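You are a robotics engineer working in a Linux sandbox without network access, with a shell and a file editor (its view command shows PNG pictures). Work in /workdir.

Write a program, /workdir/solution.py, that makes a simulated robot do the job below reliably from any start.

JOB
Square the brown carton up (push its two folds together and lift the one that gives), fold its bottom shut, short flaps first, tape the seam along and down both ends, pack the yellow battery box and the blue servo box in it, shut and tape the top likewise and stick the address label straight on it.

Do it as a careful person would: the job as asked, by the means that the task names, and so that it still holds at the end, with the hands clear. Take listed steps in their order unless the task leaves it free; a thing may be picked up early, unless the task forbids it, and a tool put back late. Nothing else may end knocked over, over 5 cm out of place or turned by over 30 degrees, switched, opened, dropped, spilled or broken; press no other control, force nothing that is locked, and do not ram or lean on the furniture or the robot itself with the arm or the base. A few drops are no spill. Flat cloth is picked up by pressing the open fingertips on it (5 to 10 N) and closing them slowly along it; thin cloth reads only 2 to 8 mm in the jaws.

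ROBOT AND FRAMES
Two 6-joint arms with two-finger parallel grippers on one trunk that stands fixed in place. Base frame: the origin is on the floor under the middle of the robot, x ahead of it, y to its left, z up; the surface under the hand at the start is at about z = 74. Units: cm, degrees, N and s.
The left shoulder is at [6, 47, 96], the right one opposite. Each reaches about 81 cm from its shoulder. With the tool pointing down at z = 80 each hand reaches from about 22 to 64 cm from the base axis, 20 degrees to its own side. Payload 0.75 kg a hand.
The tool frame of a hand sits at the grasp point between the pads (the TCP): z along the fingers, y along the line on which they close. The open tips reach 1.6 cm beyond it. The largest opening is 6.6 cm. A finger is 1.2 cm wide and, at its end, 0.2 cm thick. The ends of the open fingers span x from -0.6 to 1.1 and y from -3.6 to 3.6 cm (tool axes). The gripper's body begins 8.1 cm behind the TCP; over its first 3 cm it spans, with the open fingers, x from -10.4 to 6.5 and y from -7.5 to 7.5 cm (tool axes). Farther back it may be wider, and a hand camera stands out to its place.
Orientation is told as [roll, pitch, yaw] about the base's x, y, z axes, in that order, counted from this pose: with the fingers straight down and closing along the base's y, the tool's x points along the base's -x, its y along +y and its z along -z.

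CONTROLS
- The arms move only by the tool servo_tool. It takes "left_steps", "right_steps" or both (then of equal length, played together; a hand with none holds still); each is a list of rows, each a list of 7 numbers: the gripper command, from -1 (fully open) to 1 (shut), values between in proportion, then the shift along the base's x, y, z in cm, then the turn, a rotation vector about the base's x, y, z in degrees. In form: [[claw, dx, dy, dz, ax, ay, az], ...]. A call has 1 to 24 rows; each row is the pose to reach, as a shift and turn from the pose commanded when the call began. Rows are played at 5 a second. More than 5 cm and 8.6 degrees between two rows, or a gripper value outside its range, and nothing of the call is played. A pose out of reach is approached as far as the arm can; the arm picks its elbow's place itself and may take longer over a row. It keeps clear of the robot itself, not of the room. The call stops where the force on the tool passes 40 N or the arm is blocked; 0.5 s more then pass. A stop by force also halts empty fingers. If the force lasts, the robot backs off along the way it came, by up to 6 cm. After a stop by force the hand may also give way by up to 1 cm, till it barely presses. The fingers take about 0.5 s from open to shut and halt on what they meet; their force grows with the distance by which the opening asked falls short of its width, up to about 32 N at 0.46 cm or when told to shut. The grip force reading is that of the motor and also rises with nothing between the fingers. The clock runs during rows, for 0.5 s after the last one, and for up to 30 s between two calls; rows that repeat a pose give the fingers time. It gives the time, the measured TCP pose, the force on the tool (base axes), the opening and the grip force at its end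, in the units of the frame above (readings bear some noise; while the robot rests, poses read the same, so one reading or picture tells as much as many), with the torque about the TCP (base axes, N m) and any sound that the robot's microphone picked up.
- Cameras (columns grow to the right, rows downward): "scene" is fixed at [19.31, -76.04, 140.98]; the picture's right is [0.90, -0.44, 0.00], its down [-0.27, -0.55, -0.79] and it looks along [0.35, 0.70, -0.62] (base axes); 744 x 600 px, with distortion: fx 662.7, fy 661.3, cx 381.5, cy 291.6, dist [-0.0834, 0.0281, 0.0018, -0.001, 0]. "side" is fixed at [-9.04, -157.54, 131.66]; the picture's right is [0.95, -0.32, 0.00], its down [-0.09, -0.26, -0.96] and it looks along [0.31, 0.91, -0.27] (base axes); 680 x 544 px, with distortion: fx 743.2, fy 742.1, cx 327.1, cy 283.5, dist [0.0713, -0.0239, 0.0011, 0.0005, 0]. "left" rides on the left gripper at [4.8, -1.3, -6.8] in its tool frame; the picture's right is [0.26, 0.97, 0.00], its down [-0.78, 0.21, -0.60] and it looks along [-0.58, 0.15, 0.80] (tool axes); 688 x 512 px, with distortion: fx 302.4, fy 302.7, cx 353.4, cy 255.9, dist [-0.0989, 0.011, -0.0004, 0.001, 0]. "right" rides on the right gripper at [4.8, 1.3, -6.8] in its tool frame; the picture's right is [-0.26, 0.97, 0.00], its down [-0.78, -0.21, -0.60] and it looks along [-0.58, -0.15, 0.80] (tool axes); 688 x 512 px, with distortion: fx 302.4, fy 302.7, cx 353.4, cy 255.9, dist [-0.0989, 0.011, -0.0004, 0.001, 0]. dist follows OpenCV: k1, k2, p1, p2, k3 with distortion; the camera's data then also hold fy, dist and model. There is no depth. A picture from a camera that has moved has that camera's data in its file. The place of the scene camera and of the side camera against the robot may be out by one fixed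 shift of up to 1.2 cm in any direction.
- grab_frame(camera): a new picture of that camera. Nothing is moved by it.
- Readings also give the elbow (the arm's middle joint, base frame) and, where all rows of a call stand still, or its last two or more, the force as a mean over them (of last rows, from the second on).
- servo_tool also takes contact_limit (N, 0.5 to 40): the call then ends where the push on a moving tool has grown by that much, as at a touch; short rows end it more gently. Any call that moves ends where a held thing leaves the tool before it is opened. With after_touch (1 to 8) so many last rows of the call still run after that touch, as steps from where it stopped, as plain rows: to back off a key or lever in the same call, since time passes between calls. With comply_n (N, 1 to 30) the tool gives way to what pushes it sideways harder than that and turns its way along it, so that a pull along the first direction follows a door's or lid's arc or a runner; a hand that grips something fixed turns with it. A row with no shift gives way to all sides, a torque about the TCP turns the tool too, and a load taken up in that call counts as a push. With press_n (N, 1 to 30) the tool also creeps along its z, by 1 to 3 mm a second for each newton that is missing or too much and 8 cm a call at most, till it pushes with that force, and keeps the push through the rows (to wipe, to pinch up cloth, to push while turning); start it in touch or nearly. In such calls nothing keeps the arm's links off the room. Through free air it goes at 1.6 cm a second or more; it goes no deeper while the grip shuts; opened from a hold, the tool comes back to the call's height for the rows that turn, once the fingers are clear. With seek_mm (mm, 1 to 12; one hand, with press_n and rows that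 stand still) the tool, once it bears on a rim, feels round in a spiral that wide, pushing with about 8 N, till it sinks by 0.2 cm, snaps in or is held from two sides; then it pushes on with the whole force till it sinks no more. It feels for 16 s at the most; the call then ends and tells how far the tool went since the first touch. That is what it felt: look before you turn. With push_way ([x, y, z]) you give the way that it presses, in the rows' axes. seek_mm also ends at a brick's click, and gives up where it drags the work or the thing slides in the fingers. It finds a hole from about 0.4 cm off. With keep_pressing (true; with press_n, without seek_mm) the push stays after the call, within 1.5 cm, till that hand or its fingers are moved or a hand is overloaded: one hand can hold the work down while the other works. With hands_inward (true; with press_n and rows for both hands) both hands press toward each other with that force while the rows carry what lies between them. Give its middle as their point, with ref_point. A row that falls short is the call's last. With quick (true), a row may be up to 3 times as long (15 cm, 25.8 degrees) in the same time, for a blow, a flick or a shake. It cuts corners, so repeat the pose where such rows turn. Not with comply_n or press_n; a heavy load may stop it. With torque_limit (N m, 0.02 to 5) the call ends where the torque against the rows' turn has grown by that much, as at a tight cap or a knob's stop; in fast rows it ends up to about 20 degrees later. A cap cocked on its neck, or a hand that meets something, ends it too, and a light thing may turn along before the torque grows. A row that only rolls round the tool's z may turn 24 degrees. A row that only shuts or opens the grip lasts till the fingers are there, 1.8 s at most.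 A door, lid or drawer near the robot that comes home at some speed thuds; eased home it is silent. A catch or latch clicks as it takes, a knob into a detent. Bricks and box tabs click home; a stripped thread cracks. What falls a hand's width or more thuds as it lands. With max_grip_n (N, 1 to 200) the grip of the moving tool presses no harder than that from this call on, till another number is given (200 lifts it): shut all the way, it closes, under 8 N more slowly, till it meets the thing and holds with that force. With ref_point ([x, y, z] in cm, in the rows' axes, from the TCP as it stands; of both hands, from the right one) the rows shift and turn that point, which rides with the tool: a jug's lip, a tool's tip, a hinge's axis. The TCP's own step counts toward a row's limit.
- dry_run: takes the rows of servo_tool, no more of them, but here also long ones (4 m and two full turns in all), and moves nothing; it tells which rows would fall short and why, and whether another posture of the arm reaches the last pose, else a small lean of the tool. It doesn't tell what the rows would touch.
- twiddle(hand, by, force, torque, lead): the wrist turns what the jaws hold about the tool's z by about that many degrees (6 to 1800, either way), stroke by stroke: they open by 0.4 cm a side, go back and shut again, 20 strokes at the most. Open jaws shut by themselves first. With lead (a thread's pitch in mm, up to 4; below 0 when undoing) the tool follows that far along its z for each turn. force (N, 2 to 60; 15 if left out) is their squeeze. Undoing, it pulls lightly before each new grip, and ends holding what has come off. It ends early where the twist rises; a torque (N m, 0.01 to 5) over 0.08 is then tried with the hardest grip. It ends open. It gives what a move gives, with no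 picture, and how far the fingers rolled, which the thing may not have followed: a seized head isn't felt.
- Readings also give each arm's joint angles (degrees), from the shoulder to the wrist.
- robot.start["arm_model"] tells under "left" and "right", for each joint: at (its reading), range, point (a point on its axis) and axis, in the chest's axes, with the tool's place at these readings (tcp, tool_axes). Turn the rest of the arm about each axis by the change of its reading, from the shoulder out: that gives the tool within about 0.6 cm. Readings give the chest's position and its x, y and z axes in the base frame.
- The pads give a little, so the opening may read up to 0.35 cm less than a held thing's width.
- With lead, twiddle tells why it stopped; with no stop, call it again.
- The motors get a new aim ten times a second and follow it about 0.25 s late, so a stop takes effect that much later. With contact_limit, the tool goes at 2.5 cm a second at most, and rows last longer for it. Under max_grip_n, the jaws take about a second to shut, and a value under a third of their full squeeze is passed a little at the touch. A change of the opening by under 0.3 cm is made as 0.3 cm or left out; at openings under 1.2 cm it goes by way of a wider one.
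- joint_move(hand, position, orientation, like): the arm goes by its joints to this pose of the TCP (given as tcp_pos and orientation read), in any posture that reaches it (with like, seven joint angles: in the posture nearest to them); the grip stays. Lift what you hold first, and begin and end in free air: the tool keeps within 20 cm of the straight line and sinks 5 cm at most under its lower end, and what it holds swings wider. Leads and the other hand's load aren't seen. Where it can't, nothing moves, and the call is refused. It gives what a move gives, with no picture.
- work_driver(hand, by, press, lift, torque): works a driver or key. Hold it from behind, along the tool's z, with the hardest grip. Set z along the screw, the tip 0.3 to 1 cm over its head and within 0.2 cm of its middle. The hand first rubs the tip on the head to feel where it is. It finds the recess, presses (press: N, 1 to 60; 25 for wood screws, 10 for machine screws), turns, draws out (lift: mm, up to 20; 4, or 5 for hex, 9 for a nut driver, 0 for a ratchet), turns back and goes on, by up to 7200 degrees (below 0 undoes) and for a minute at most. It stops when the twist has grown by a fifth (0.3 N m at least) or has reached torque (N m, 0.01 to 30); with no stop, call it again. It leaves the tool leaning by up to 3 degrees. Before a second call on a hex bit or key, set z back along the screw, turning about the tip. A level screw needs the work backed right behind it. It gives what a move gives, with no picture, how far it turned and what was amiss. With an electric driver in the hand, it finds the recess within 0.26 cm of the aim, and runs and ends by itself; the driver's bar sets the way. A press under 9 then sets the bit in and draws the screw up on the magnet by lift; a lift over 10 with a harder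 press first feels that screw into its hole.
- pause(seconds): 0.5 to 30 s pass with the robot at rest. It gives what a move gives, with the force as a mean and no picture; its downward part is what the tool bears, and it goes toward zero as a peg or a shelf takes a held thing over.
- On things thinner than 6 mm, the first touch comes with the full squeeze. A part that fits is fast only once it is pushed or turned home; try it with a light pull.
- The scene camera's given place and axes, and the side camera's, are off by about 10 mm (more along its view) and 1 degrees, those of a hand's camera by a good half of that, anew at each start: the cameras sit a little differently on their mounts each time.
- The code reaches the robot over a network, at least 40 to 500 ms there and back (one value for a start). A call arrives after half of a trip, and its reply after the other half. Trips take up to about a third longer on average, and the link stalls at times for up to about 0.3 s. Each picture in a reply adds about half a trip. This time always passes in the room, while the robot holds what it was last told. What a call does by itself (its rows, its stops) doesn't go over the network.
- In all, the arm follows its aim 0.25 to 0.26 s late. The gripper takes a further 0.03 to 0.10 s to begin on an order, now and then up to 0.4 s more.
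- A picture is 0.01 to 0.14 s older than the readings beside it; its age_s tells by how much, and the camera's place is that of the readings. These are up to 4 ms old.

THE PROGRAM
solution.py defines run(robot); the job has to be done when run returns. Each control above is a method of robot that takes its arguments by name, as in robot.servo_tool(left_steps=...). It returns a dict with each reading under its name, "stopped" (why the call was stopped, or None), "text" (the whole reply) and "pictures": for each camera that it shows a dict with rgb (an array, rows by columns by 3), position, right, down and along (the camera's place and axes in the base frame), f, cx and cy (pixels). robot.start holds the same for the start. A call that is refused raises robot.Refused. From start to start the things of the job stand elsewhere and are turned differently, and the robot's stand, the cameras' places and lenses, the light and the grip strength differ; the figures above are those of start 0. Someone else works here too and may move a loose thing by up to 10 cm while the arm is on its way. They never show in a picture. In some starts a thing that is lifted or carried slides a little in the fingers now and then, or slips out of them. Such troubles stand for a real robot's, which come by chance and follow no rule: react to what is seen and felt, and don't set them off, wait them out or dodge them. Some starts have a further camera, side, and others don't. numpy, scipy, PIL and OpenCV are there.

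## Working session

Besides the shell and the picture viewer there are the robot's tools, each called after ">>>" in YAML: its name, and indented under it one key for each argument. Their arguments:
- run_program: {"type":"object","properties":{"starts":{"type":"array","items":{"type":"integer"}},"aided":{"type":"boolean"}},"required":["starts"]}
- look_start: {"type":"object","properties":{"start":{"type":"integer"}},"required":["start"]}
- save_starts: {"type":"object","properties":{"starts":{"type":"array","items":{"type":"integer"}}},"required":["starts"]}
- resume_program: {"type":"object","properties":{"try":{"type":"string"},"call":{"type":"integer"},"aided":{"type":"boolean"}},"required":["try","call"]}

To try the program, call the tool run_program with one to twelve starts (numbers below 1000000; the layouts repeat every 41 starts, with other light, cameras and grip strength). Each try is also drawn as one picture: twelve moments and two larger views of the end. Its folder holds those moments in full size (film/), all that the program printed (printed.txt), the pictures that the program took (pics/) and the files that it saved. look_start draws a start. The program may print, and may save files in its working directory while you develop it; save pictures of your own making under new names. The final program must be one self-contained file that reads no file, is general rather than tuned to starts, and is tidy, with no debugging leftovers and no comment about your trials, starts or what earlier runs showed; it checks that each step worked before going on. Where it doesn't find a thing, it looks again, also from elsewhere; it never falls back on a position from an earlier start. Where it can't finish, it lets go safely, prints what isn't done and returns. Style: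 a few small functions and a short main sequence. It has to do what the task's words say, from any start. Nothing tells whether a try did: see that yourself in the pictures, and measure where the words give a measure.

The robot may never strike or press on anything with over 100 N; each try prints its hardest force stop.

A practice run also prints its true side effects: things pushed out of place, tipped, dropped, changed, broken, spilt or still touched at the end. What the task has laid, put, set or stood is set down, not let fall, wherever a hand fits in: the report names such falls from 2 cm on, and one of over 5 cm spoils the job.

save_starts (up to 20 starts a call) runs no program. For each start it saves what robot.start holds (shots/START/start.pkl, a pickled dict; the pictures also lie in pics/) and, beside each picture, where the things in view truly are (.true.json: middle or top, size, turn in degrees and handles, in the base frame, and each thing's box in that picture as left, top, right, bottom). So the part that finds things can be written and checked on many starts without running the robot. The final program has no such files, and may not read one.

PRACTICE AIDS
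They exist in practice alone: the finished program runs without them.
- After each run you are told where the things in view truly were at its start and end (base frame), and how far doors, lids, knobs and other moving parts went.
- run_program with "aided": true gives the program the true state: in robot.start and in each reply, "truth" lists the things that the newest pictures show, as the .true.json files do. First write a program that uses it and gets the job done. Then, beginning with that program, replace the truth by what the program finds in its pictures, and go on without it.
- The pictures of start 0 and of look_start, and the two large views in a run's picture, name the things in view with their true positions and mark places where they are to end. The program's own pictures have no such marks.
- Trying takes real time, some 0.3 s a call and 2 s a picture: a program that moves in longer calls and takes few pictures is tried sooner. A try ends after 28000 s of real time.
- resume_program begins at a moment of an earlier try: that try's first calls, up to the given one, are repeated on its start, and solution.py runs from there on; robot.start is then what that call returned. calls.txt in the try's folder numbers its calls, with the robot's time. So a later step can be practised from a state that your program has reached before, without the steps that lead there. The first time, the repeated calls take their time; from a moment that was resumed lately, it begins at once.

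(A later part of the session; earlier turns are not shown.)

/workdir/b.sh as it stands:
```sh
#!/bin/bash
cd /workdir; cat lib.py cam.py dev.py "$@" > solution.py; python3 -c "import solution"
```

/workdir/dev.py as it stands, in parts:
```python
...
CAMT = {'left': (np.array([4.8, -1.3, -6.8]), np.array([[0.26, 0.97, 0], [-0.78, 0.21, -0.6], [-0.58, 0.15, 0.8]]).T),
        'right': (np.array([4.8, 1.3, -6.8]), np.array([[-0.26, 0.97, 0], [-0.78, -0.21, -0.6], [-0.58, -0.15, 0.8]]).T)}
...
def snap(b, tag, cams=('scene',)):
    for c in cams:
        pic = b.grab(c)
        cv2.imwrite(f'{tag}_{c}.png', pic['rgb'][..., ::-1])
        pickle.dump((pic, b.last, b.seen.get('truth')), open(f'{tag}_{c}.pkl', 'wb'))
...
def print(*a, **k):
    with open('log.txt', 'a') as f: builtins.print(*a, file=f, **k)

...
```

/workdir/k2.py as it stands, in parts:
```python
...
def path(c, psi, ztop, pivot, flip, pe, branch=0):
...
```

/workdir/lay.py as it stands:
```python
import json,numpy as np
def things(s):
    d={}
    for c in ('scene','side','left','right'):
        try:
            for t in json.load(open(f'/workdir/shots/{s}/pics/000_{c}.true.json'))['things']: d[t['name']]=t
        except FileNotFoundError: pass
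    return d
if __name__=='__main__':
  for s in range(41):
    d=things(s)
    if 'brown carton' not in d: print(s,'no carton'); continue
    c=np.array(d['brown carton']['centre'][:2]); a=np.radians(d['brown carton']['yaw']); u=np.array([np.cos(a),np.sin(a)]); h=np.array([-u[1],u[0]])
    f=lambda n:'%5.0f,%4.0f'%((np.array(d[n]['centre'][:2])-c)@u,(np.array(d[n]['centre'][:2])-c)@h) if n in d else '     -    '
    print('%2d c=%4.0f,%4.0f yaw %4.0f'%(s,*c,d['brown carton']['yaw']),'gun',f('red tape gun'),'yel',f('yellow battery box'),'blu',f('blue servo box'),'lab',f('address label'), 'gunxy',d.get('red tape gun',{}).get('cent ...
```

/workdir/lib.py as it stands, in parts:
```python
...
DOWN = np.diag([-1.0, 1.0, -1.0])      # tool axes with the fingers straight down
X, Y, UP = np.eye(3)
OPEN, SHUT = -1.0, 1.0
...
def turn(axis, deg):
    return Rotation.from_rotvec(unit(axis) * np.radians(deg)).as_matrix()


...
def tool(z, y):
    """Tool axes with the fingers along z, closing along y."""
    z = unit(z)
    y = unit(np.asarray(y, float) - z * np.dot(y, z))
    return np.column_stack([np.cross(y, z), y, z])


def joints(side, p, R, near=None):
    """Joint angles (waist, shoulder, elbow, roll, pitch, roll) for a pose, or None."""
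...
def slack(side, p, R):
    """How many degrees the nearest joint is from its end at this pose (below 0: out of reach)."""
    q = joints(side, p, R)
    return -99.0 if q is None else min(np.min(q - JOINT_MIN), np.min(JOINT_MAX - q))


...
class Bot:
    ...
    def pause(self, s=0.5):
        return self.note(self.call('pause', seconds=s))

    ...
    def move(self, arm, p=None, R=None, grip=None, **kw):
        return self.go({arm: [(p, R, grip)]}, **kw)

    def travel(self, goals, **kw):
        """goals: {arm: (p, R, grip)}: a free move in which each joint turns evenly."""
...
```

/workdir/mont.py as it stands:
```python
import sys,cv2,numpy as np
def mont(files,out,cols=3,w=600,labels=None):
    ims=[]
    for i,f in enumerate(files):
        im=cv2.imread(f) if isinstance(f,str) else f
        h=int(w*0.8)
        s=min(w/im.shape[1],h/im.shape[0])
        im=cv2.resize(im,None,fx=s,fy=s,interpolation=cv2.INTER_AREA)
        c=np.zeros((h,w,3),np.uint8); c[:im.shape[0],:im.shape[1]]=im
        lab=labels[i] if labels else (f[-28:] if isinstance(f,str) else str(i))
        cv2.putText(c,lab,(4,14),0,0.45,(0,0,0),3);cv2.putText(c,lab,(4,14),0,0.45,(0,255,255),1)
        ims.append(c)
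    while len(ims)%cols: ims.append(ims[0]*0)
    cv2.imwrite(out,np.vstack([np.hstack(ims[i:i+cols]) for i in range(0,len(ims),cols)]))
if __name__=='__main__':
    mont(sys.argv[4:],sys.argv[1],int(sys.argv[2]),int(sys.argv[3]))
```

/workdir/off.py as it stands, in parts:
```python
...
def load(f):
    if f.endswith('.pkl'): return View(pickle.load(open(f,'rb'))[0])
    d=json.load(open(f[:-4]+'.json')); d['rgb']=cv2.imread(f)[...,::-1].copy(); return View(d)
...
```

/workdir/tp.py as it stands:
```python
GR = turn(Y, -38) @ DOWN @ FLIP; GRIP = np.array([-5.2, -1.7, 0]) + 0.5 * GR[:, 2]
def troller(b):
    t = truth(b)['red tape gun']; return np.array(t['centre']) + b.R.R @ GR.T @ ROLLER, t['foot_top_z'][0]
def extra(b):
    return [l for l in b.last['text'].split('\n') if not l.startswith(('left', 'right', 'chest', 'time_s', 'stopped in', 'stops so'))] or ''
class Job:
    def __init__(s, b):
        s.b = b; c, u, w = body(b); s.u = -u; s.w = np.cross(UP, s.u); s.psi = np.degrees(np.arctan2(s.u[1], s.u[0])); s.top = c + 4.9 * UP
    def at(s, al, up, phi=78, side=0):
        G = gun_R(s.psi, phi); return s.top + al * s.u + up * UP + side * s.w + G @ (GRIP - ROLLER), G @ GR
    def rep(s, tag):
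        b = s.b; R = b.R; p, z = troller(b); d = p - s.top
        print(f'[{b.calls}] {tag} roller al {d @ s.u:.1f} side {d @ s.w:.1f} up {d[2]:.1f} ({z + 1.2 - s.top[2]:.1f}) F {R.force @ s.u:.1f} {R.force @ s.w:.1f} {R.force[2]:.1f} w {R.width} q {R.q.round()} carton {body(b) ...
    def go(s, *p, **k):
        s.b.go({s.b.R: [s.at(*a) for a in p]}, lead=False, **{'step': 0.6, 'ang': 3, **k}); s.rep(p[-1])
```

```bash
cd /workdir; for r in 029 030 031 044 046 047 049; do echo "=== $r"; d=$(ls -d runs/${r}_*|head -1); sed -n '/^def run/,$p' $d/solution.py | cut -c1-280; done
```

```text
=== 029
def run(robot):
    b = Bot(robot); L, R = b.L, b.R
    x = restore(b, '016_start13/ck_a.pkl'); c, u = x['c'], x['u']; h = np.cross(UP, u)
    def P(a, d, z): return c + a * u + d * h + z * UP
    b.go({L: [(L.p + 6 * UP, None)], R: [(R.p + 1 * u + 10 * UP, None)]})
    RL = tool(-UP + 0.55 * u, h)
    e = np.radians(40); RR = tool(h * np.cos(e) - UP * np.sin(e), -UP)
    tipR = np.array([0, 3.4, 1.6])
    b.travel({L: (P(5, 0, 9), RL, OPEN), R: (P(24, 0, 18), RR, OPEN)}); st(b)
    b.move(L, P(5, 0, 4), free=True)
    b.move(L, L.aim_p - 4.5 * UP, step=0.4, contact_limit=4, lead=False); st(b, 'touch')
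    p = L.aim_p
    b.play({L: [(p, RL, OPEN)] * 4 + [(p + k / 10 * np.array([9, -3, 0]), RL, OPEN) for k in range(1, 11)] + [(p + [9, -3, 0], RL, OPEN)] * 3}, press_n=10, push_way=[0, 0, -1], keep_pressing=True)
    b.grab('right'); b.pause(); sf(b, 'slid')
    c, u, h = frame(b)
    RR = tool(h * np.cos(e) - UP * np.sin(e), -UP)
    b.go({R: [(P(13, -13.5, 8) - RR @ tipR, RR), (P(13, -13.5, 2) - RR @ tipR, RR)]}, free=True)
    b.move(R, R.aim_p - 4.5 * UP, step=0.4, contact_limit=4, lead=False); st(b, 'touch')
    print('tip', R.p + R.R @ tipR, P(13, -13.5, 0))
    snap(b, 'a', ['right', 'side'])
    ckpt(b, 'a', c=c, u=u)
=== 030
def run(robot):
    b = Bot(robot); L, R = b.L, b.R
    x = restore(b, '029_start13/ck_a.pkl'); c, u = x['c'], x['u']; h = np.cross(UP, u)
    def P(a, d, z): return c + a * u + d * h + z * UP
    e = np.radians(40); RR = tool(h * np.cos(e) - UP * np.sin(e), -UP)
    tipR = np.array([0, 3.4, 1.6])
    def tp(): t = R.p + R.R @ tipR - c; return np.array([t @ u, t @ h, t[2]])
    z0 = tp()[2]
    b.move(R, P(13, -13.5, z0 + 1) - RR @ tipR, RR, free=True)
    b.move(R, P(13, -13.5, z0 + 0.2) - RR @ tipR, RR, step=0.4); print(tp())
    b.grab('right')
    for d in (-12.3, -11.7, -11.2, -10.7):
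        b.move(R, P(13, d, z0 + 0.2) - RR @ tipR, RR, step=0.4); print(d, tp(), R.force); tr(b)
    snap(b, 'a', ['right'])
    for d, z in ((-10.7, 0.8), (-10.4, 1.4), (-9.8, 2), (-9, 3), (-8, 4), (-7, 5)):
        b.move(R, P(13, d, z0 + z) - RR @ tipR, RR, step=0.4); print(d, z, tp(), R.force); tr(b)
    snap(b, 'b', ['right', 'side'])
    ckpt(b, 'a', c=c, u=u, z0=z0)
=== 031
def run(robot):
    b = Bot(robot); L, R = b.L, b.R
    x = restore(b, '030_start13/ck_a.pkl'); z0 = x['z0']; b.grab('right'); b.pause()
    c, u, h = frame(b)
    def P(a, d, z): return c + a * u + d * h + z * UP
    e = np.radians(40); RR = tool(h * np.cos(e) - UP * np.sin(e), -UP)
    tipR = np.array([0, 3.4, 1.6])
    def tp(): t = R.p + R.R @ tipR - c; return np.array([t @ u, t @ h, t[2]])
    def fl(tag): T = truth(b); print(tag, tp(), R.force, T['back bottom flap']['now'], T['brown carton']['centre'], T['brown carton']['yaw'])
    def at(al, r=6.2): al = np.radians(al); return P(8, -4.55 - r * np.cos(al), 0.6 + z0 + r * np.sin(al)) - RR @ tipR
    fl('start')
    b.move(R, P(12, -11, 2) - RR @ tipR, RR, step=0.5); fl('rel')
    b.move(R, P(8, -11, 1) - RR @ tipR, RR, step=0.5); fl('rel'); b.pause(5); fl('rel 5s')
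    for top in (45, 60):
        b.go({R: [(at(a), RR) for a in range(15, top + 16, 15)]}, step=0.5); fl('up')
        b.move(R, at(10), RR, step=0.5); fl('rel'); b.pause(3); fl('rel 3s')
    snap(b, 'b', ['right', 'side'])
    ckpt(b, 'a', c=c, u=u, z0=z0)
=== 044
def run(robot):
    b = Bot(robot); L, R = b.L, b.R
    x = restore(b, '038_start13/ck_b.pkl'); zr = x['zr']; b.grab('scene'); b.pause()
    c, u, h = frame(b)
    def P(a, d, z): return c + a * u + d * h + z * UP
    RR = tool(-UP - 0.3 * u, -h)
    def at(th, pre): t = np.radians(th); return P(10.17 - 1.8 + 14.35 * np.cos(t), 0, 0.35 + 14.35 * np.sin(t) - pre) - 1.6 * RR[:, 2], RR
    b.go({R: [(R.aim_p + 10 * UP, RR), at(64, -3)]}, free=True); sf(b, 'above')
    b.go({R: [at(64, 0)] + [at(th, 0.9) for th in (70, 80, 90, 98)]}, step=0.7); sf(b, 'drag')
    b.go({L: [(L.aim_p - 4 * u + UP, None), (L.aim_p - 14 * u + 14 * UP, None)]}); sf(b, 'L away')
    for m in (120, 130, 140):
        b.go({R: [at(th, 0.9) for th in range(100, m + 1, 5)]}, step=0.7); sf(b, f'over {m}')
        b.go({R: [at(th, 0.9) for th in range(m, 89, -5)] + [at(90, -2)]}, step=0.7); sf(b, f'rest')
        if truth(b)['left wall']['now'] > 86: break
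        c, u, h = frame(b); th0 = truth(b)['left wall']['now']
        b.go({R: [at(th0, -2), at(th0, 0)] + [at(th, 0.9) for th in np.linspace(th0 + 4, 98, 4)]}, step=0.7); sf(b, 'drag')
    snap(b, 'b', ['side', 'scene'])
    ckpt(b, 'b')
=== 046
def run(robot):
    b = Bot(robot); L, R = b.L, b.R
    restore(b, '044_start13/ck_b.pkl'); b.grab('scene'); b.pause()
    c, u, h = frame(b); yaw0 = np.degrees(np.arctan2(u[1], u[0]))
    piv0 = c + 11.55 * h; piv1 = np.array([38 - 7.35, -12, 74.])
    def at(al, be, piv, yaw, depth=4.5, lift=0):
        u = turn(UP, yaw) @ X; h = np.cross(UP, u); A = turn(-u, al)
        H = piv + A @ (-16.1 * h + 14.5 * UP) + lift * UP
        z = turn(-u, be) @ h
        return H - depth * z, tool(z, np.cross(z, u) * SG)
    for SG in (1, -1):
        print(SG, [joints('right', *at(*a)).round() for a in ((0, 32, piv0, yaw0), (50, 105, piv1, -90), (90, 90, piv1, -90))], at(0, 32, piv0, yaw0)[1][:, 0])
    SG = max((1, -1), key=lambda s: 0)
    sl = {}
    for SG in (1, -1): sl[SG] = min(slack('right', *at(*a)) for a in ((0, 32, piv0, yaw0), (50, 105, piv1, -90), (90, 90, piv1, -90)))
    SG = max(sl, key=sl.get); print(sl)
    b.move(R, R.aim_p + 8 * UP)
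    b.travel({R: (*at(0, 32, piv0, yaw0, 11, 3), OPEN)})
    b.go({R: [at(0, 32, piv0, yaw0, 10), at(0, 32, piv0, yaw0)]}, step=1.5); b.move(R, grip=SHUT); b.pause(); sf(b, 'pinch'); print(R.width)
    snap(b, 'a', ['side'])
    for al, be, t in ((10, 50, .3), (20, 65, .6), (30, 80, .9), (40, 95, 1), (50, 105, 1), (60, 105, 1), (70, 100, 1), (80, 95, 1), (90, 90, 1)):
        b.go({R: [at(al, be, piv0 + (piv1 - piv0) * t, yaw0 + (-90 - yaw0) * t, lift=0.2)]}, step=1.2, ang=4); tr(b, f'{al} F{R.force.round()}')
        if al in (40, 70): snap(b, f'a{al}', ['side'])
    b.move(R, grip=OPEN); b.move(R, R.aim_p + 8 * UP); tr(b, 'free'); snap(b, 'b', ['side'])
    ckpt(b, 'b')
=== 047
def run(robot):
    b = Bot(robot); L, R = b.L, b.R
    restore(b, '046_start13/ck_b.pkl'); b.grab('scene'); b.pause()
    c, u, w = body(b); print(c, u)
    def at(a, th, rad=4.2, out=0.0, up=0):
        s = 1 if a is R else -1; t = np.radians(th); lean = np.radians(35 - 20 * th / 135)
        d = -s * u * np.sin(t) + UP * np.cos(t); n = s * u * np.cos(t) + UP * np.sin(t)
        tip = c + s * 10.17 * u + 4.2 * UP + rad * d + (0.3 + out) * n + up * UP
        z = -s * u * np.sin(lean) - UP * np.cos(lean)
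        return tip - 1.6 * z, tool(z, -u), SHUT
    for a in (L, R): print([joints(a.side, *at(a, t)[:2]).round() for t in (0, 135)])
    b.move(R, R.aim_p + 3 * UP + 14 * u)
    b.travel({a: at(a, 0, out=4, up=5) for a in (L, R)})
    b.go({a: [at(a, 0, out=2)] for a in (L, R)}, free=True); snap(b, 'a', ['side'])
    for th in (30, 60, 90, 110, 125, 140):
        b.go({a: [at(a, th - 15), at(a, th)] for a in (L, R)}, step=0.5); tr(b, f'{th} F{L.force.round()}{R.force.round()}', [])
    snap(b, 'b', ['side', 'right'])
    b.go({a: [at(a, 110), at(a, 80), at(a, 80, up=8)] for a in (L, R)}, step=0.8); tr(b, 'free')
    snap(b, 'c', ['right', 'side'])
    ckpt(b, 'b')
=== 049
def run(robot):
    b = Bot(robot); L, R = b.L, b.R
    restore(b, '047_start13/ck_b.pkl'); b.grab('scene'); b.pause()
    c, u, w = body(b)
    def at(a, mid, depth, g):
        s = 1 if a is R else -1
        z = unit(-UP + 0.2 * w); tip = c + s * (10.17 - mid) * u + (4.2 - depth) * UP + 1.0 * w
        return tip - 1.6 * z, tool(z, -u), g
    print([joints(a.side, *at(a, 1.5, 3, 0)[:2]).round() for a in (L, R)])
    b.go({a: [at(a, 1.2, -5, OPEN)] for a in (L, R)}, free=True)
    for wd in (1.8, 1.3, 0.8):
        b.go({a: [at(a, 1.2, -1, OPEN), at(a, 0.6, 3.2, OPEN)] for a in (L, R)}, step=0.7); tr(b, f'down F{L.force.round()}{R.force.round()}', [])
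        b.go({a: [at(a, 0.5, 3.2, G(g)) for g in np.linspace(6, wd, 8)] + [at(a, 0.5, 3.2, G(wd))] * 3 for a in (L, R)}); tr(b, f'{wd} {L.width} {R.width} {b.last["left_grasp_force"]} {b.last["right_grasp_force"]}', [])
        if wd == 1.3: snap(b, 'a', ['side'])
        b.go({a: [at(a, 0.5, 3.2, G(g)) for g in np.linspace(wd, 5, 4)] + [at(a, 1, 0, OPEN), at(a, 1.2, -3, OPEN)] for a in (L, R)}, step=0.7); tr(b, 'free')
        ckpt(b, f'w{wd}')
```

```bash
cd /workdir; for r in 056 062; do echo "=== $r"; d=$(ls -d runs/${r}_*|head -1); sed -n '/^def run/,$p' $d/solution.py | cut -c1-300; done; for r in 036 037; do cut -c1-170 runs/${r}_start13/log.txt; done
```

```text
=== 056
def run(robot):
    b = Bot(robot); L, R = b.L, b.R
    restore(b, '051_start13/ck_t.pkl'); b.grab('scene'); b.pause()
    c, u, w = body(b); u = -u; w = np.cross(UP, u); print(c, u)      # u far, w left
    def on(s, th, rad, out=0.0, up=0):
        t = np.radians(th); d = -s * w * np.sin(t) + UP * np.cos(t); n = s * w * np.cos(t) + UP * np.sin(t)
        return c + s * 7.17 * w + 4.55 * UP + rad * d + (0.3 + out) * n + up * UP - 4.5 * u
    T = turn(u, 8); p = on(-1, -10, 5.5) + 4.5 * u; R0 = T @ R.aim_R
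    b.move(R, R=R0); b.move(R, p); b.move(R, grip=SHUT); b.pause()
    T = turn(UP, -20); c1 = np.array([37, -11, c[2]]); b.move(R, c1 + T @ (p - c) + 0.3 * UP, T @ R0, step=1, ang=3)
    bear(b, R, 10); tr(b, f'R holds {R.force} {R.width}')
    c, u, w = body(b); u = -u; w = np.cross(UP, u)
    e = np.radians(28); d = turn(UP, 10) @ -w; Rl = tool(d * np.cos(e) - UP * np.sin(e), -np.cross(UP, d))
    Rr = tool(w * np.sin(0.7) - UP * np.cos(0.7), u)
    r = lambda tip: (tip - 1.6 * Rr[:, 2], Rr, OPEN)
    l = lambda tip: (tip - Rl @ [-0.6, 0, 1.6], Rl, SHUT)
    b.travel({L: l(on(1, 0, 4.5, 6, 1))}); st(b, 'L', 'L')
    b.go({L: [l(on(1, 0, 4.5, 2))]}, free=True)
    b.go({L: [l(on(1, t, 3.7)) for t in range(0, 81, 10)]}, step=0.7); tr(b, f'L 80 {L.force}')
    print(bear(b, L, 16), L.aim_p); tr(b, f'L press {L.force} {L.p}')
    b.move(R, grip=-0.3); b.move(R, R.aim_p + 6 * UP); b.move(R, R.aim_p - 6 * w, free=True)
    c, u, w = body(b); u = -u; w = np.cross(UP, u)
    PR = best(R, [r(on(-1, -10, 5, 4, 3)), r(on(-1, -10, 5, 2))] + [r(on(-1, t, 4.7)) for t in range(-10, 81, 15)])
    b.travel({R: PR[0]})
    b.go({R: PR[1:]}, step=0.7); tr(b, f'R folded {R.force}'); print(bear(b, R, 16), R.aim_p); tr(b, f'R down {R.force} {R.p}')
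    snap(b, 'b', ['left'])
    ckpt(b, 'a')
    z = L.p[2]; p = L.aim_p.copy(); p[2] = z + 0.8
    b.move(L, p, step=0.7); tr(b, f'L up {L.p}')
    c, u, w = body(b); u = -u; w = np.cross(UP, u)
    p = l(on(-1, 90, 5.2))[0]; p[2] = z + 0.8
    b.move(L, p, step=0.7); tr(b, f'L slid {L.force} {L.p}')
    print(bear(b, L, 22), L.aim_p); tr(b, f'L press {L.force} {L.p}', [])
    b.move(R, R.aim_p + 8 * UP - 4 * w, free=True); tr(b, 'R off'); snap(b, 'c', ['side', 'left'])
    ckpt(b, 'b')
    b.move(R, R.aim_p + 4 * UP - 8 * Y); b.travel({R: (np.array([40, -44, 95.]), DOWN, OPEN)}); b.grab('right'); b.pause(); gt(b, 'above')
    t = truth(b)['red tape gun']; g0 = np.array(t['centre']); G0 = turn(UP, t['yaw'])
    grip = np.array([-4.8, -1.7, -0.5]); GR = DOWN
    b.move(R, g0 + G0 @ grip + 8 * UP, G0 @ GR, -0.5, free=True)
    b.move(R, g0 + G0 @ grip, step=1); gt(b, 'down')
    b.move(R, grip=SHUT); b.pause(1); gt(b, 'shut')
    b.move(R, R.aim_p + 32 * UP, step=1.5); b.grab('side'); b.pause(); gt(b, 'lifted')
    GR = turn(Y, -32) @ DOWN; grip = np.array([-4.9, -1.7, 0]) + 0.5 * GR[:, 2]
    c, u, w = body(b); u = -u; w = np.cross(UP, u); psi = np.degrees(np.arctan2(u[1], u[0])); top = c + 4.9 * UP
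    def at(al, up, phi=78, side=0):
        G = gun_R(psi, phi); return top + al * u + up * UP + side * w + G @ (grip - ROLLER), G @ GR
    b.go({R: [at(14, 5, side=-15), at(14, 5)]}, step=1.5, ang=4, free=True); b.grab('side'); b.pause(); gt(b, 'hang'); print(top + 14 * u + 5 * UP, at(14, 5)[0] - gun_R(psi, 78) @ grip)
    snap(b, 'd', ['side', 'left', 'scene']); b.pause(); st(b)
    ckpt(b, 'c')
=== 062
def run(robot):
    global GR, GRIP
    b = Bot(robot); L, R = b.L, b.R
    restore(b, '056_start13/ck_b.pkl'); b.pause()
    b.move(R, R.aim_p + 4 * UP - 8 * Y); b.travel({R: (np.array([40, -44, 95.]), DOWN, OPEN)}); b.grab('right'); b.pause(); gt(b, 'above')
    t = truth(b)['red tape gun']; g0 = np.array(t['centre']); G0 = turn(UP, t['yaw'])
    grip = np.array([-5.2, -1.7, -0.5]); p = g0 + G0 @ grip
    Rg = max([turn(UP, d) @ G0 @ DOWN @ FLIP for d in (0, -3, 3, -6, 6)], key=lambda r: min(slack('right', p, r), 2)); print(joints('right', p, Rg))
    b.travel({R: (p + 10 * UP, Rg, -0.5)})
    b.move(R, p, step=1); gt(b, 'down'); snap(b, 'a', ['right'])
    b.move(R, grip=SHUT); b.pause(1); gt(b, 'shut')
    for k in range(4):
        b.move(R, R.aim_p + 7 * UP, step=1.5); gt(b, 'lifted')
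    snap(b, 'b', ['right', 'side']); b.pause(); t = truth(b)['red tape gun']; pivot = t['tilt'] - 5
    GR = turn(Y, -pivot) @ DOWN @ FLIP; GRIP = np.array([-5.2, -1.7, 0]) + 0.5 * GR[:, 2]
    j = Job(b)
    b.travel({R: (*j.at(14, 7, 78, -12), SHUT)}); j.go((14, 7), step=2); gt(b, 'hang'); snap(b, 'c', ['right', 'side'])
    ckpt(b, 'a', pivot=pivot)
[62] pin  L[47.36 -5.76 78.23] F[ 3.  1. 13.] R[ 40.33 -17.27  75.38] F[-11.  -9.  17.] ang [2.0, 2.0] [46.5, -0.7, 74.2] -77.0 tilt 0
[14.91 -8.48  0.23]
 | bbf -42.9 | btf 0.0 | bw 178.0 | fbf 0.1 | ftf 0.1 | lbf 0.3 | ltf 0.0 | lw 2.0 | rbf -0.0 | rtf -0.0 | rw 2.0 || brown carton [46.5, -0.7, 74.2] yaw -77.0 tilt 0 z [7
[63]   L[44.76 -1.55 82.9 ] F[ 10. -11.  -3.] R[ 40.47 -17.11  75.22] F[-9. -8. 20.] ang [2.0, 2.0] [46.2, -0.4, 74.5] -75.0 tilt 2
0.6614422093679622
[69] under  L[41.54  6.76 78.26] F[-11.  19.  12.] R[ 40.77 -17.11  75.22] F[-6. -7. 16.] ang [2.6, 2.6] [46.6, -0.4, 74.6] -76.0 tilt 3
[-9.42 -2.68  0.73]
CKPT a call 69
[70] 20  L[41.71  4.98 83.67] F[-1.  4. -4.] R[ 40.78 -17.1   75.22] F[-6. -6. 17.] ang [19.7, 19.7] [46.8, -1.0, 77.5] -76.0 tilt 20
[-7.69 -2.97  6.15]
[71] rel  L[41.35  6.16 78.22] F[-7.  6.  8.] R[ 40.8  -17.1   75.21] F[-7. -6. 17.] ang [9.0, 9.0] [46.7, -0.5, 75.7] -76.0 tilt 9
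[72] 30  L[41.96  3.82 86.21] F[ -2.   4. -10.] R[ 40.82 -17.06  75.27] F[-5. -7. 17.] ang [27.2, 27.2] [47.1, -1.4, 78.9] -76.0 tilt 28
[-6.54 -3.05  8.71]
[73] rel  L[41.33  6.12 78.24] F[-6.  6.  7.] R[ 40.89 -17.05  75.2 ] F[-5. -5. 16.] ang [11.1, 11.1] [47.0, -0.6, 76.1] -76.0 tilt 11
[74] 40  L[43.63  2.81 88.76] F[-1. 10. -7.] R[ 41.09 -17.05  75.62] F[-8. -7. 15.] ang [32.9, 32.9] [48.6, -2.0, 80.3] -80.0 tilt 34
[-5.14 -1.66 11.26]
[75] rel  L[41.35  6.15 78.25] F[-8.  8. 10.] R[ 41.   -17.08  75.2 ] F[-3. -4. 15.] ang [11.1, 11.1] [48.1, -0.6, 76.1] -78.0 tilt 11
[76]   L[40.26 10.09 79.95] F[ 6. -5. -5.] R[ 41.   -17.07  75.2 ] F[-5. -6. 20.] ang [11.0, 11.0] [48.1, -0.6, 76.1] -78.0 tilt 11
[77] out  L[40.15 10.23 79.98] F[ 5. -5. -5.] R[ 37.04 -18.49  75.47] F[ 4.  4. -5.] ang [9.2, 9.2] [44.3, -1.9, 75.6] -79.0 tilt 8
[78] out  L[40.1  10.28 80.04] F[ 5. -4. -5.] R[ 36.9  -18.58  75.52] F[ 3.  3. -5.] ang [8.4, 8.4] [44.3, -1.9, 75.3] -79.0 tilt 7
 | bbf -34.5 | btf -1.2 | bw 171.6 | fbf 0.1 | ftf 0.7 | lbf 0.3 | ltf 0.0 | lw 8.4 | rbf -0.0 | rtf 1.3 | rw 8.4 || brown carton [44.3, -1.9, 75.3] yaw -79.0 tilt 7 z [7
CKPT b call 78
[79] out  L[40.12 10.29 80.08] F[ 4. -4. -5.] R[ 32.75 -18.86  79.64] F[ 3.  5. -6.] ang [9.0, 9.0] [44.3, -1.9, 74.2] -78.0 tilt 0
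[ 14.44 -13.46   4.49]
[81] out  L[40.77  9.93 90.3 ] F[ 1. -1. -5.] R[ 31.86 -18.69  92.11] F[ 1. -0. -5.] ang [9.0, 9.0] [44.3, -1.9, 74.2] -78.0 tilt 0
[  35.99   37.75  106.07   78.32   25.27 -112.25] [ 19.2   40.2   88.83  14.61  50.46 -92.09]
[-11.48  -0.72   1.32] [25.99 -0.56  0.33]
[89]   L[40.73 10.08 76.88] F[-6.  4.  4.] R[ 48.67 -27.86  75.96] F[5. 0. 8.] ang [9.0, 9.0] [44.3, -1.9, 74.2] -78.0 tilt 0
CKPT a call 89
[90] 4  L[41.24  8.75 76.95] F[-5.  5.  3.] R[ 48.26 -26.19  76.06] F[-9. -4.  2.] ang [9.0, 9.0] [44.3, -1.8, 74.2] -78.0 tilt 0
[91] 4  L[41.35  8.77 76.95] F[-6.  8.  6.] R[ 48.4  -26.07  76.07] F[ -8. -11.   3.] ang [8.9, 8.9] [44.4, -1.8, 74.2] -78.0 tilt 0
[92] 8  L[41.53  8.89 76.93] F[-6. 11.  7.] R[ 48.41 -25.82  76.74] F[ -0. -12.  -4.] ang [11.6, 11.5] [44.5, -1.6, 74.2] -78.0 tilt 0
[93] 15  L[41.58  8.95 76.95] F[-7. 12.  9.] R[ 48.42 -25.33  78.46] F[  0. -12.  -3.] ang [18.9, 18.9] [44.6, -1.6, 74.2] -78.0 tilt 0
[94] 25  L[42.02  8.31 77.07] F[-7. 13.  9.] R[ 48.45 -24.88  80.78] F[-0. -6. -4.] ang [29.1, 29.1] [45.0, -2.1, 74.2] -79.0 tilt 0
[95] 40  L[42.27  7.32 77.23] F[-8. 13. 10.] R[ 48.21 -23.76  83.96] F[ 0. -6. -3.] ang [45.3, 45.3] [45.3, -3.3, 74.2] -79.0 tilt 0
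[96] 55  L[42.84  5.26 77.4 ] F[-8. 14. 12.] R[ 48.11 -22.77  86.55] F[-0. -5. -2.] ang [63.1, 63.1] [45.9, -5.7, 74.2] -79.0 tilt 0
[97] 70  L[42.51  4.25 76.72] F[-5. 11.  6.] R[ 47.41 -20.17  88.39] F[-2. -3. -4.] ang [80.1, 80.1] [46.0, -7.1, 74.4] -79.0 tilt 1
[98] 85  L[42.55  3.12 76.75] F[-6. 10.  6.] R[ 46.77 -17.67  88.96] F[-8. -8. -1.] ang [95.0, 95.0] [46.2, -8.4, 74.6] -79.0 tilt 2
CKPT b call 100
```

```bash
cd /workdir; cat > lay2.py <<'E'
from lay import things
import numpy as np,cv2
k=9; im=np.full((1000,700,3),255,np.uint8)
P=lambda p:(int((p[0]-5)*k),int((35-p[1])*k))
def rect(t,col,sz=None,off=(0,0)):
    a=np.radians(t['yaw']);u=np.array([np.cos(a),np.sin(a)]);v=np.array([-u[1],u[0]]);s=sz or t['size'];c=np.array(t['centre'][:2])+off[0]*u+off[1]*v
    q=[c+i*s[0]/2*u+j*s[1]/2*v for i,j in((1,1),(1,-1),(-1,-1),(-1,1))]
    cv2.polylines(im,[np.array([P(p) for p in q])],True,col,1); return np.array(q)
for x in range(10,80,10): cv2.line(im,P((x,35)),P((x,-76)),(220,220,220)); cv2.putText(im,str(x),P((x,33)),0,.4,(0,0,0))
for y in range(-70,40,10): cv2.line(im,P((5,y)),P((80,y)),(220,220,220)); cv2.putText(im,str(y),P((5,y)),0,.4,(0,0,0))
rows=[]
for s in range(41):
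    d=things(s)
    if 'address label' in d:
        q=rect(d['address label'],(0,0,0),(12,11.8),(0,2.55)); l=d['address label']; rows.append((round(q[:,1].min(),1),round(q[:,0].min(),1),s,l['centre'][:2],l['yaw']))
    for n,c in(('yellow battery box',(0,200,230)),('blue servo box',(255,80,0)),('red tape gun',(0,0,255))):
        if n in d: rect(d[n],c)
for r in sorted(rows): print(r[2],r[0],r[1],r[3],r[4],end=' | ')
cv2.imwrite('v/a.png',cv2.rotate(im,cv2.ROTATE_90_COUNTERCLOCKWISE))
E
python3 lay2.py; python3 mont.py v/b.png 3 560 shots/13/pics/000_scene.png shots/30/pics/000_scene.png shots/5/pics/000_scene.png shots/1/pics/000_scene.png shots/23/pics/000_scene.png shots/16/pics/000_scene.png
```

```text
5 -6.9 51.3 [54.9, -0.8] -88.0 | 16 -5.9 44.5 [48.7, 1.2] -98.0 | 23 -4.2 51.4 [54.8, 1.8] -90.0 | 17 -4.1 51.8 [56.8, 4.1] -107.0 | 35 -1.6 49.1 [54.1, 6.7] -108.0 | 39 -0.5 54.0 [57.7, 5.7] -87.0 | 7 0.5 53.8 [57.6, 6.7] -86.0 | 25 0.7 47.1 [51.3, 7.2] -81.0 | 0 1.3 49.9 [53.6, 7.5] -87.0 | 29 1.5 59.8 [63.4, 7.6] -88.0 | 28 1.6 55.6 [59.8, 8.1] -81.0 | 9 1.7 52.5 [56.3, 8.3] -94.0 | 37 1.9 54.9 [59.0, 8.9] -97.0 | 33 1.9 59.2 [62.9, 8.1] -87.0 | 10 2.0 49.6 [53.0, 8.0] -90.0 | 27 2.0 54.6 [58.0, 8.0] -90.0 | 32 2.0 54.6 [58.0, 8.0] -90.0 | 11 2.4 60.0 [63.4, 8.4] -90.0 | 20 2.6 50.2 [53.9, 8.8] -87.0 | 36 2.9 58.6 [62.2, 9.0] -88.0 | 19 3.0 59.3 [62.8, 9.1] -89.0 | 22 4.5 45.1 [50.3, 11.3] -70.0 | 4 6.0 49.6 [53.8, 13.1] -98.0 | 2 6.6 51.9 [56.1, 13.8] -99.0 | 12 6.7 50.8 [54.6, 12.9] -86.0 | 15 6.8 60.5 [64.0, 12.9] -91.0 | 8 7.5 52.2 [55.9, 13.9] -93.0 | 3 8.1 53.3 [56.8, 14.2] -89.0 | 18 9.1 51.5 [55.8, 16.5] -100.0 | 24 9.1 53.8 [57.3, 15.2] -91.0 | 40 10.0 49.5 [53.3, 16.2] -86.0 | 31 10.0 51.1 [55.7, 16.6] -77.0 | 14 11.0 56.8 [60.3, 17.1] -91.0 | 13 11.4 47.4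 [51.9, 19.0] -102.0 | 6 11.6 49.6 [53.2, 17.7] -88.0 | 34 12.0 47.7 [51.8, 19.0] -97.0 | 38 12.0 54.6 [58.0, 18.0] -90.0 | 26 12.0 59.6 [63.0, 18.0] -90.0 | 21 12.4 51.4 [55.2, 18.6] -86.0 | 30 13.5 53.4 [57.4, 19.8] -84.0 | 1 16.0 54.8 [59.0, 22.5] -81.0 | 
```

View /workdir/v/a.png

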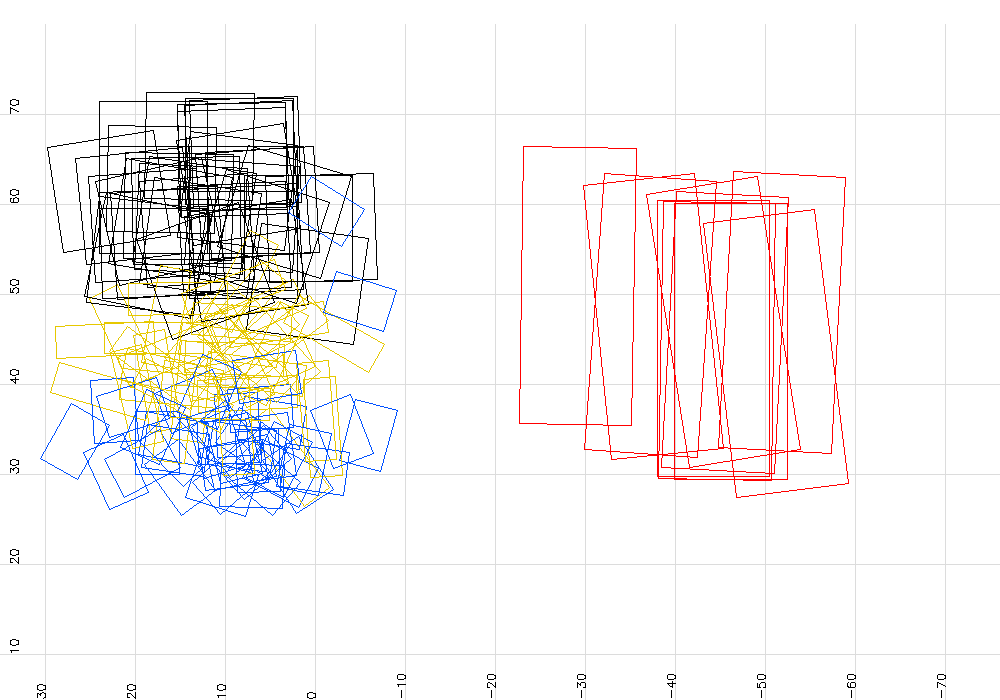

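View /workdir/v/b.png

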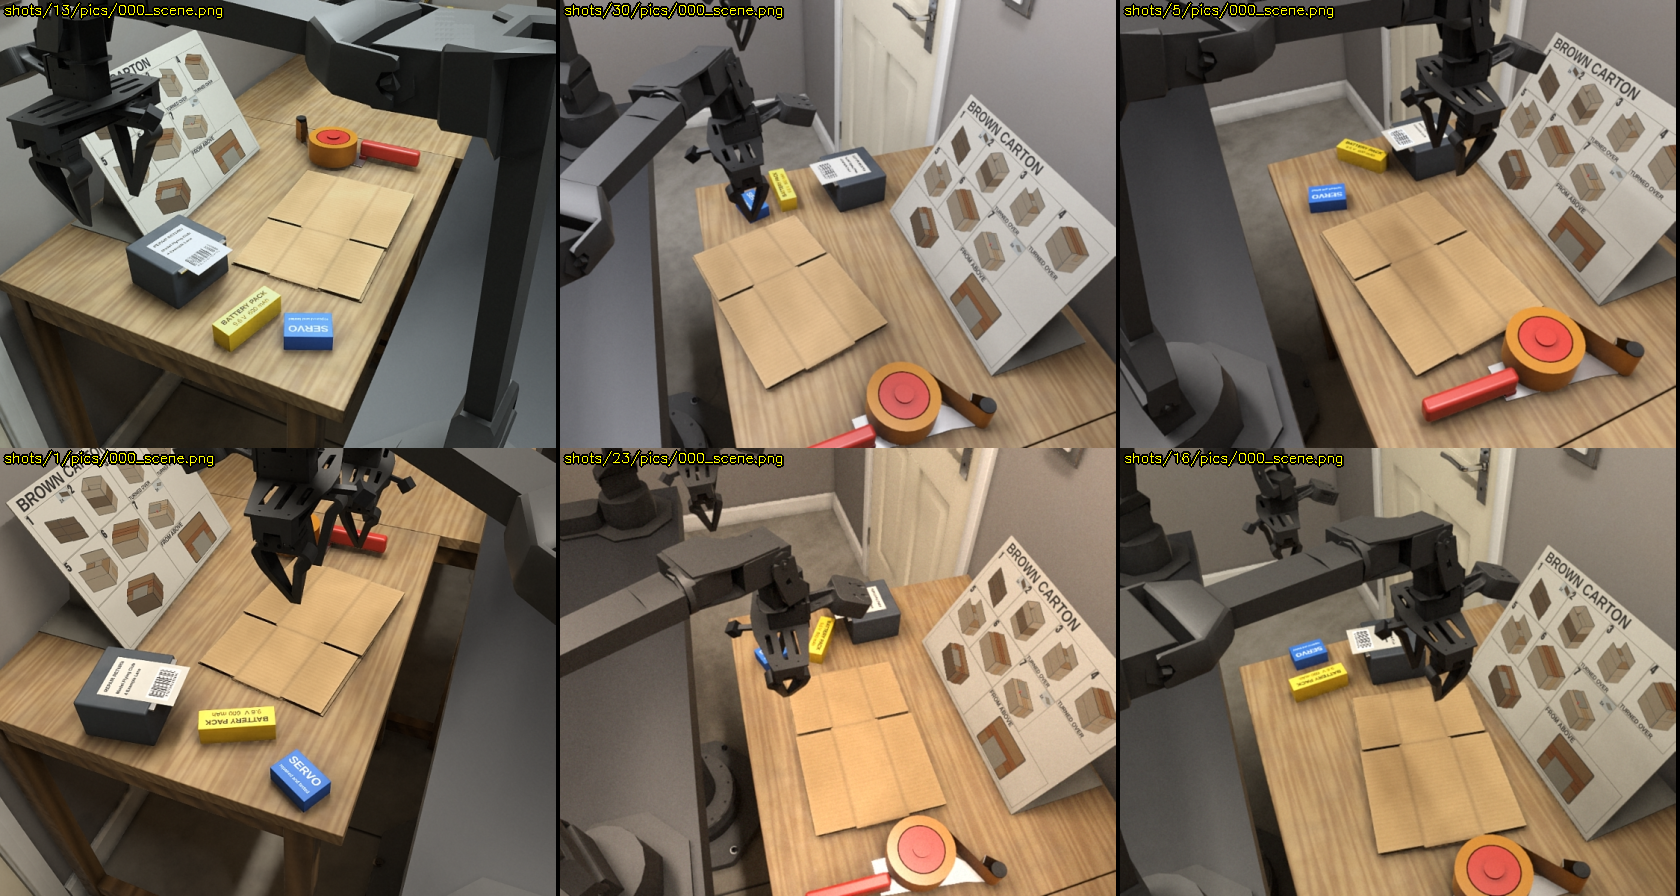

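```bash
cd /workdir
python3 - <<'E'
import cv2,json,glob,numpy as np
from lay import things
print(cv2.__version__, hasattr(cv2,'SIFT_create'))
print(sorted({things(s)['blue servo box']['foot_top_z'][0] for s in range(41) if 'blue servo box' in things(s)}))
print(sorted({tuple(things(s)[n]['size']) for s in range(41) for n in things(s) if n in('blue servo box','yellow battery box','address label','brown carton')}))
import os
for s in list(range(0,41,3))+[41,42,82]:
    d=json.load(open(f'shots/{s}/pics/000_scene.json')); print(s,np.round(d['position']),np.round(d['along'],2),round(d['f']),os.path.exists(f'shots/{s}/pics/000_side.png'), cv2.imread(f'shots/{s}/pics/000_scene.png').shape[:2], cv2.imread(f'shots/{s}/pics/000_left.png').shape[:2], round(json.load(open(f'shots/{s}/pics/000_left.json'))['f']))
E
cat > e.py <<'E'
def run(robot):
    b = Bot(robot); L, R = b.L, b.R
    rng = np.random.default_rng(1)
    park = {L: (np.array([30., 40, 108]), DOWN, OPEN), R: (np.array([30., -55, 108]), DOWN, OPEN)}
    b.travel(park); snap(b, 's', ['scene']); b.pause()
    for a in (R, L):
        k = 0
        while k < 26:
            tip = np.array([rng.uniform(28, 48), rng.uniform(-30, -2) if a is R else rng.uniform(-16, 14), rng.uniform(89, 98)])
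            az = np.degrees(np.arctan2(tip[1] - (47 if a is L else -47), tip[0] - 6)) + rng.uniform(-45, 45); e = rng.uniform(25, 90)
            z = turn(UP, az) @ turn(Y, e) @ X; Rm = turn(z, rng.choice([0, 0, 180, 90, -90]) + rng.uniform(-20, 20)) @ tool(z, turn(UP, az) @ Y)
            q = joints(a.side, tip, Rm)
            if slack(a.side, tip, Rm) < 8 or abs(q[4]) < 12: continue
            cam = tip + Rm @ CAMT[a.side][0]; d = Rm @ CAMT[a.side][1][:, 2]
            if d[2] > -0.6: continue
            hit = cam + d * (74 - cam[2]) / d[2]
            if not (30 < hit[0] < 55 and -28 < hit[1] < 10): continue
            if min((tip + Rm @ v)[2] for v in ([-10.4, 0, -9.6], [6.5, 0, -8], [0, 7.5, -8], [0, -7.5, -8])) < 87: continue
            b.move(a, a.aim_p + UP * max(0, 100 - a.aim_p[2]))
            if b.travel({a: (tip + 3 * UP, Rm, OPEN)}) or b.move(a, tip): continue
            snap(b, f'c{k:02}', [a.side]); k += 1
        b.move(a, a.aim_p + 5 * UP); b.travel({a: park[a]})
    snap(b, 't', ['scene'])
E
./b.sh gun.py tp.py e.py
```

```text
4.12.0 True
[74.0]
[(7.0, 4.8, 2.8), (7.6, 11.4, 0.0), (11.0, 3.5, 3.5), (20.0, 9.1, 0.4)]
0 [ 19. -76. 141.] [ 0.35  0.7  -0.62] 663 True (600, 744) (512, 688) 302
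3 [ 14. -66. 143.] [ 0.43  0.65 -0.63] 664 True (600, 744) (512, 688) 302
6 [ -9. 117. 166.] [ 0.34 -0.77 -0.53] 753 True (600, 744) (512, 688) 302
9 [ 23. -74. 141.] [ 0.36  0.71 -0.61] 689 True (600, 744) (512, 688) 302
12 [ 26.  56. 132.] [ 0.24 -0.77 -0.59] 753 True (600, 744) (512, 688) 302
15 [ 22. -76. 136.] [ 0.31  0.77 -0.56] 619 True (600, 744) (512, 688) 302
18 [ 29. -65. 149.] [ 0.21  0.71 -0.67] 698 True (600, 744) (512, 688) 302
21 [ 24. -65. 141.] [ 0.34  0.71 -0.62] 683 True (600, 744) (512, 688) 302
24 [ 32. -59. 150.] [ 0.21  0.67 -0.71] 700 True (600, 744) (512, 688) 302
27 [ 31. -69. 148.] [ 0.16  0.68 -0.71] 625 True (600, 744) (512, 688) 302
30 [ 32. -61. 147.] [ 0.24  0.71 -0.67] 650 True (600, 744) (512, 688) 302
33 [ 22. -76. 140.] [ 0.28  0.74 -0.61] 638 True (600, 744) (512, 688) 302
36 [ 29.  54. 131.] [ 0.17 -0.79 -0.59] 658 True (600, 744) (512, 688) 302
39 [ 19. -72. 141.] [ 0.32  0.71 -0.63] 666 True (600, 744) (512, 688) 302
41 [ 19.  59. 130.] [ 0.25 -0.8  -0.54] 753 True (600, 744) (512, 688) 302
42 [  7.  42. 161.] [ 0.4  -0.41 -0.82] 653 True (600, 744) (512, 688) 302
82 [-32.  63. 212.] [ 0.43 -0.45 -0.78] 753 True (600, 744) (512, 688) 302
```

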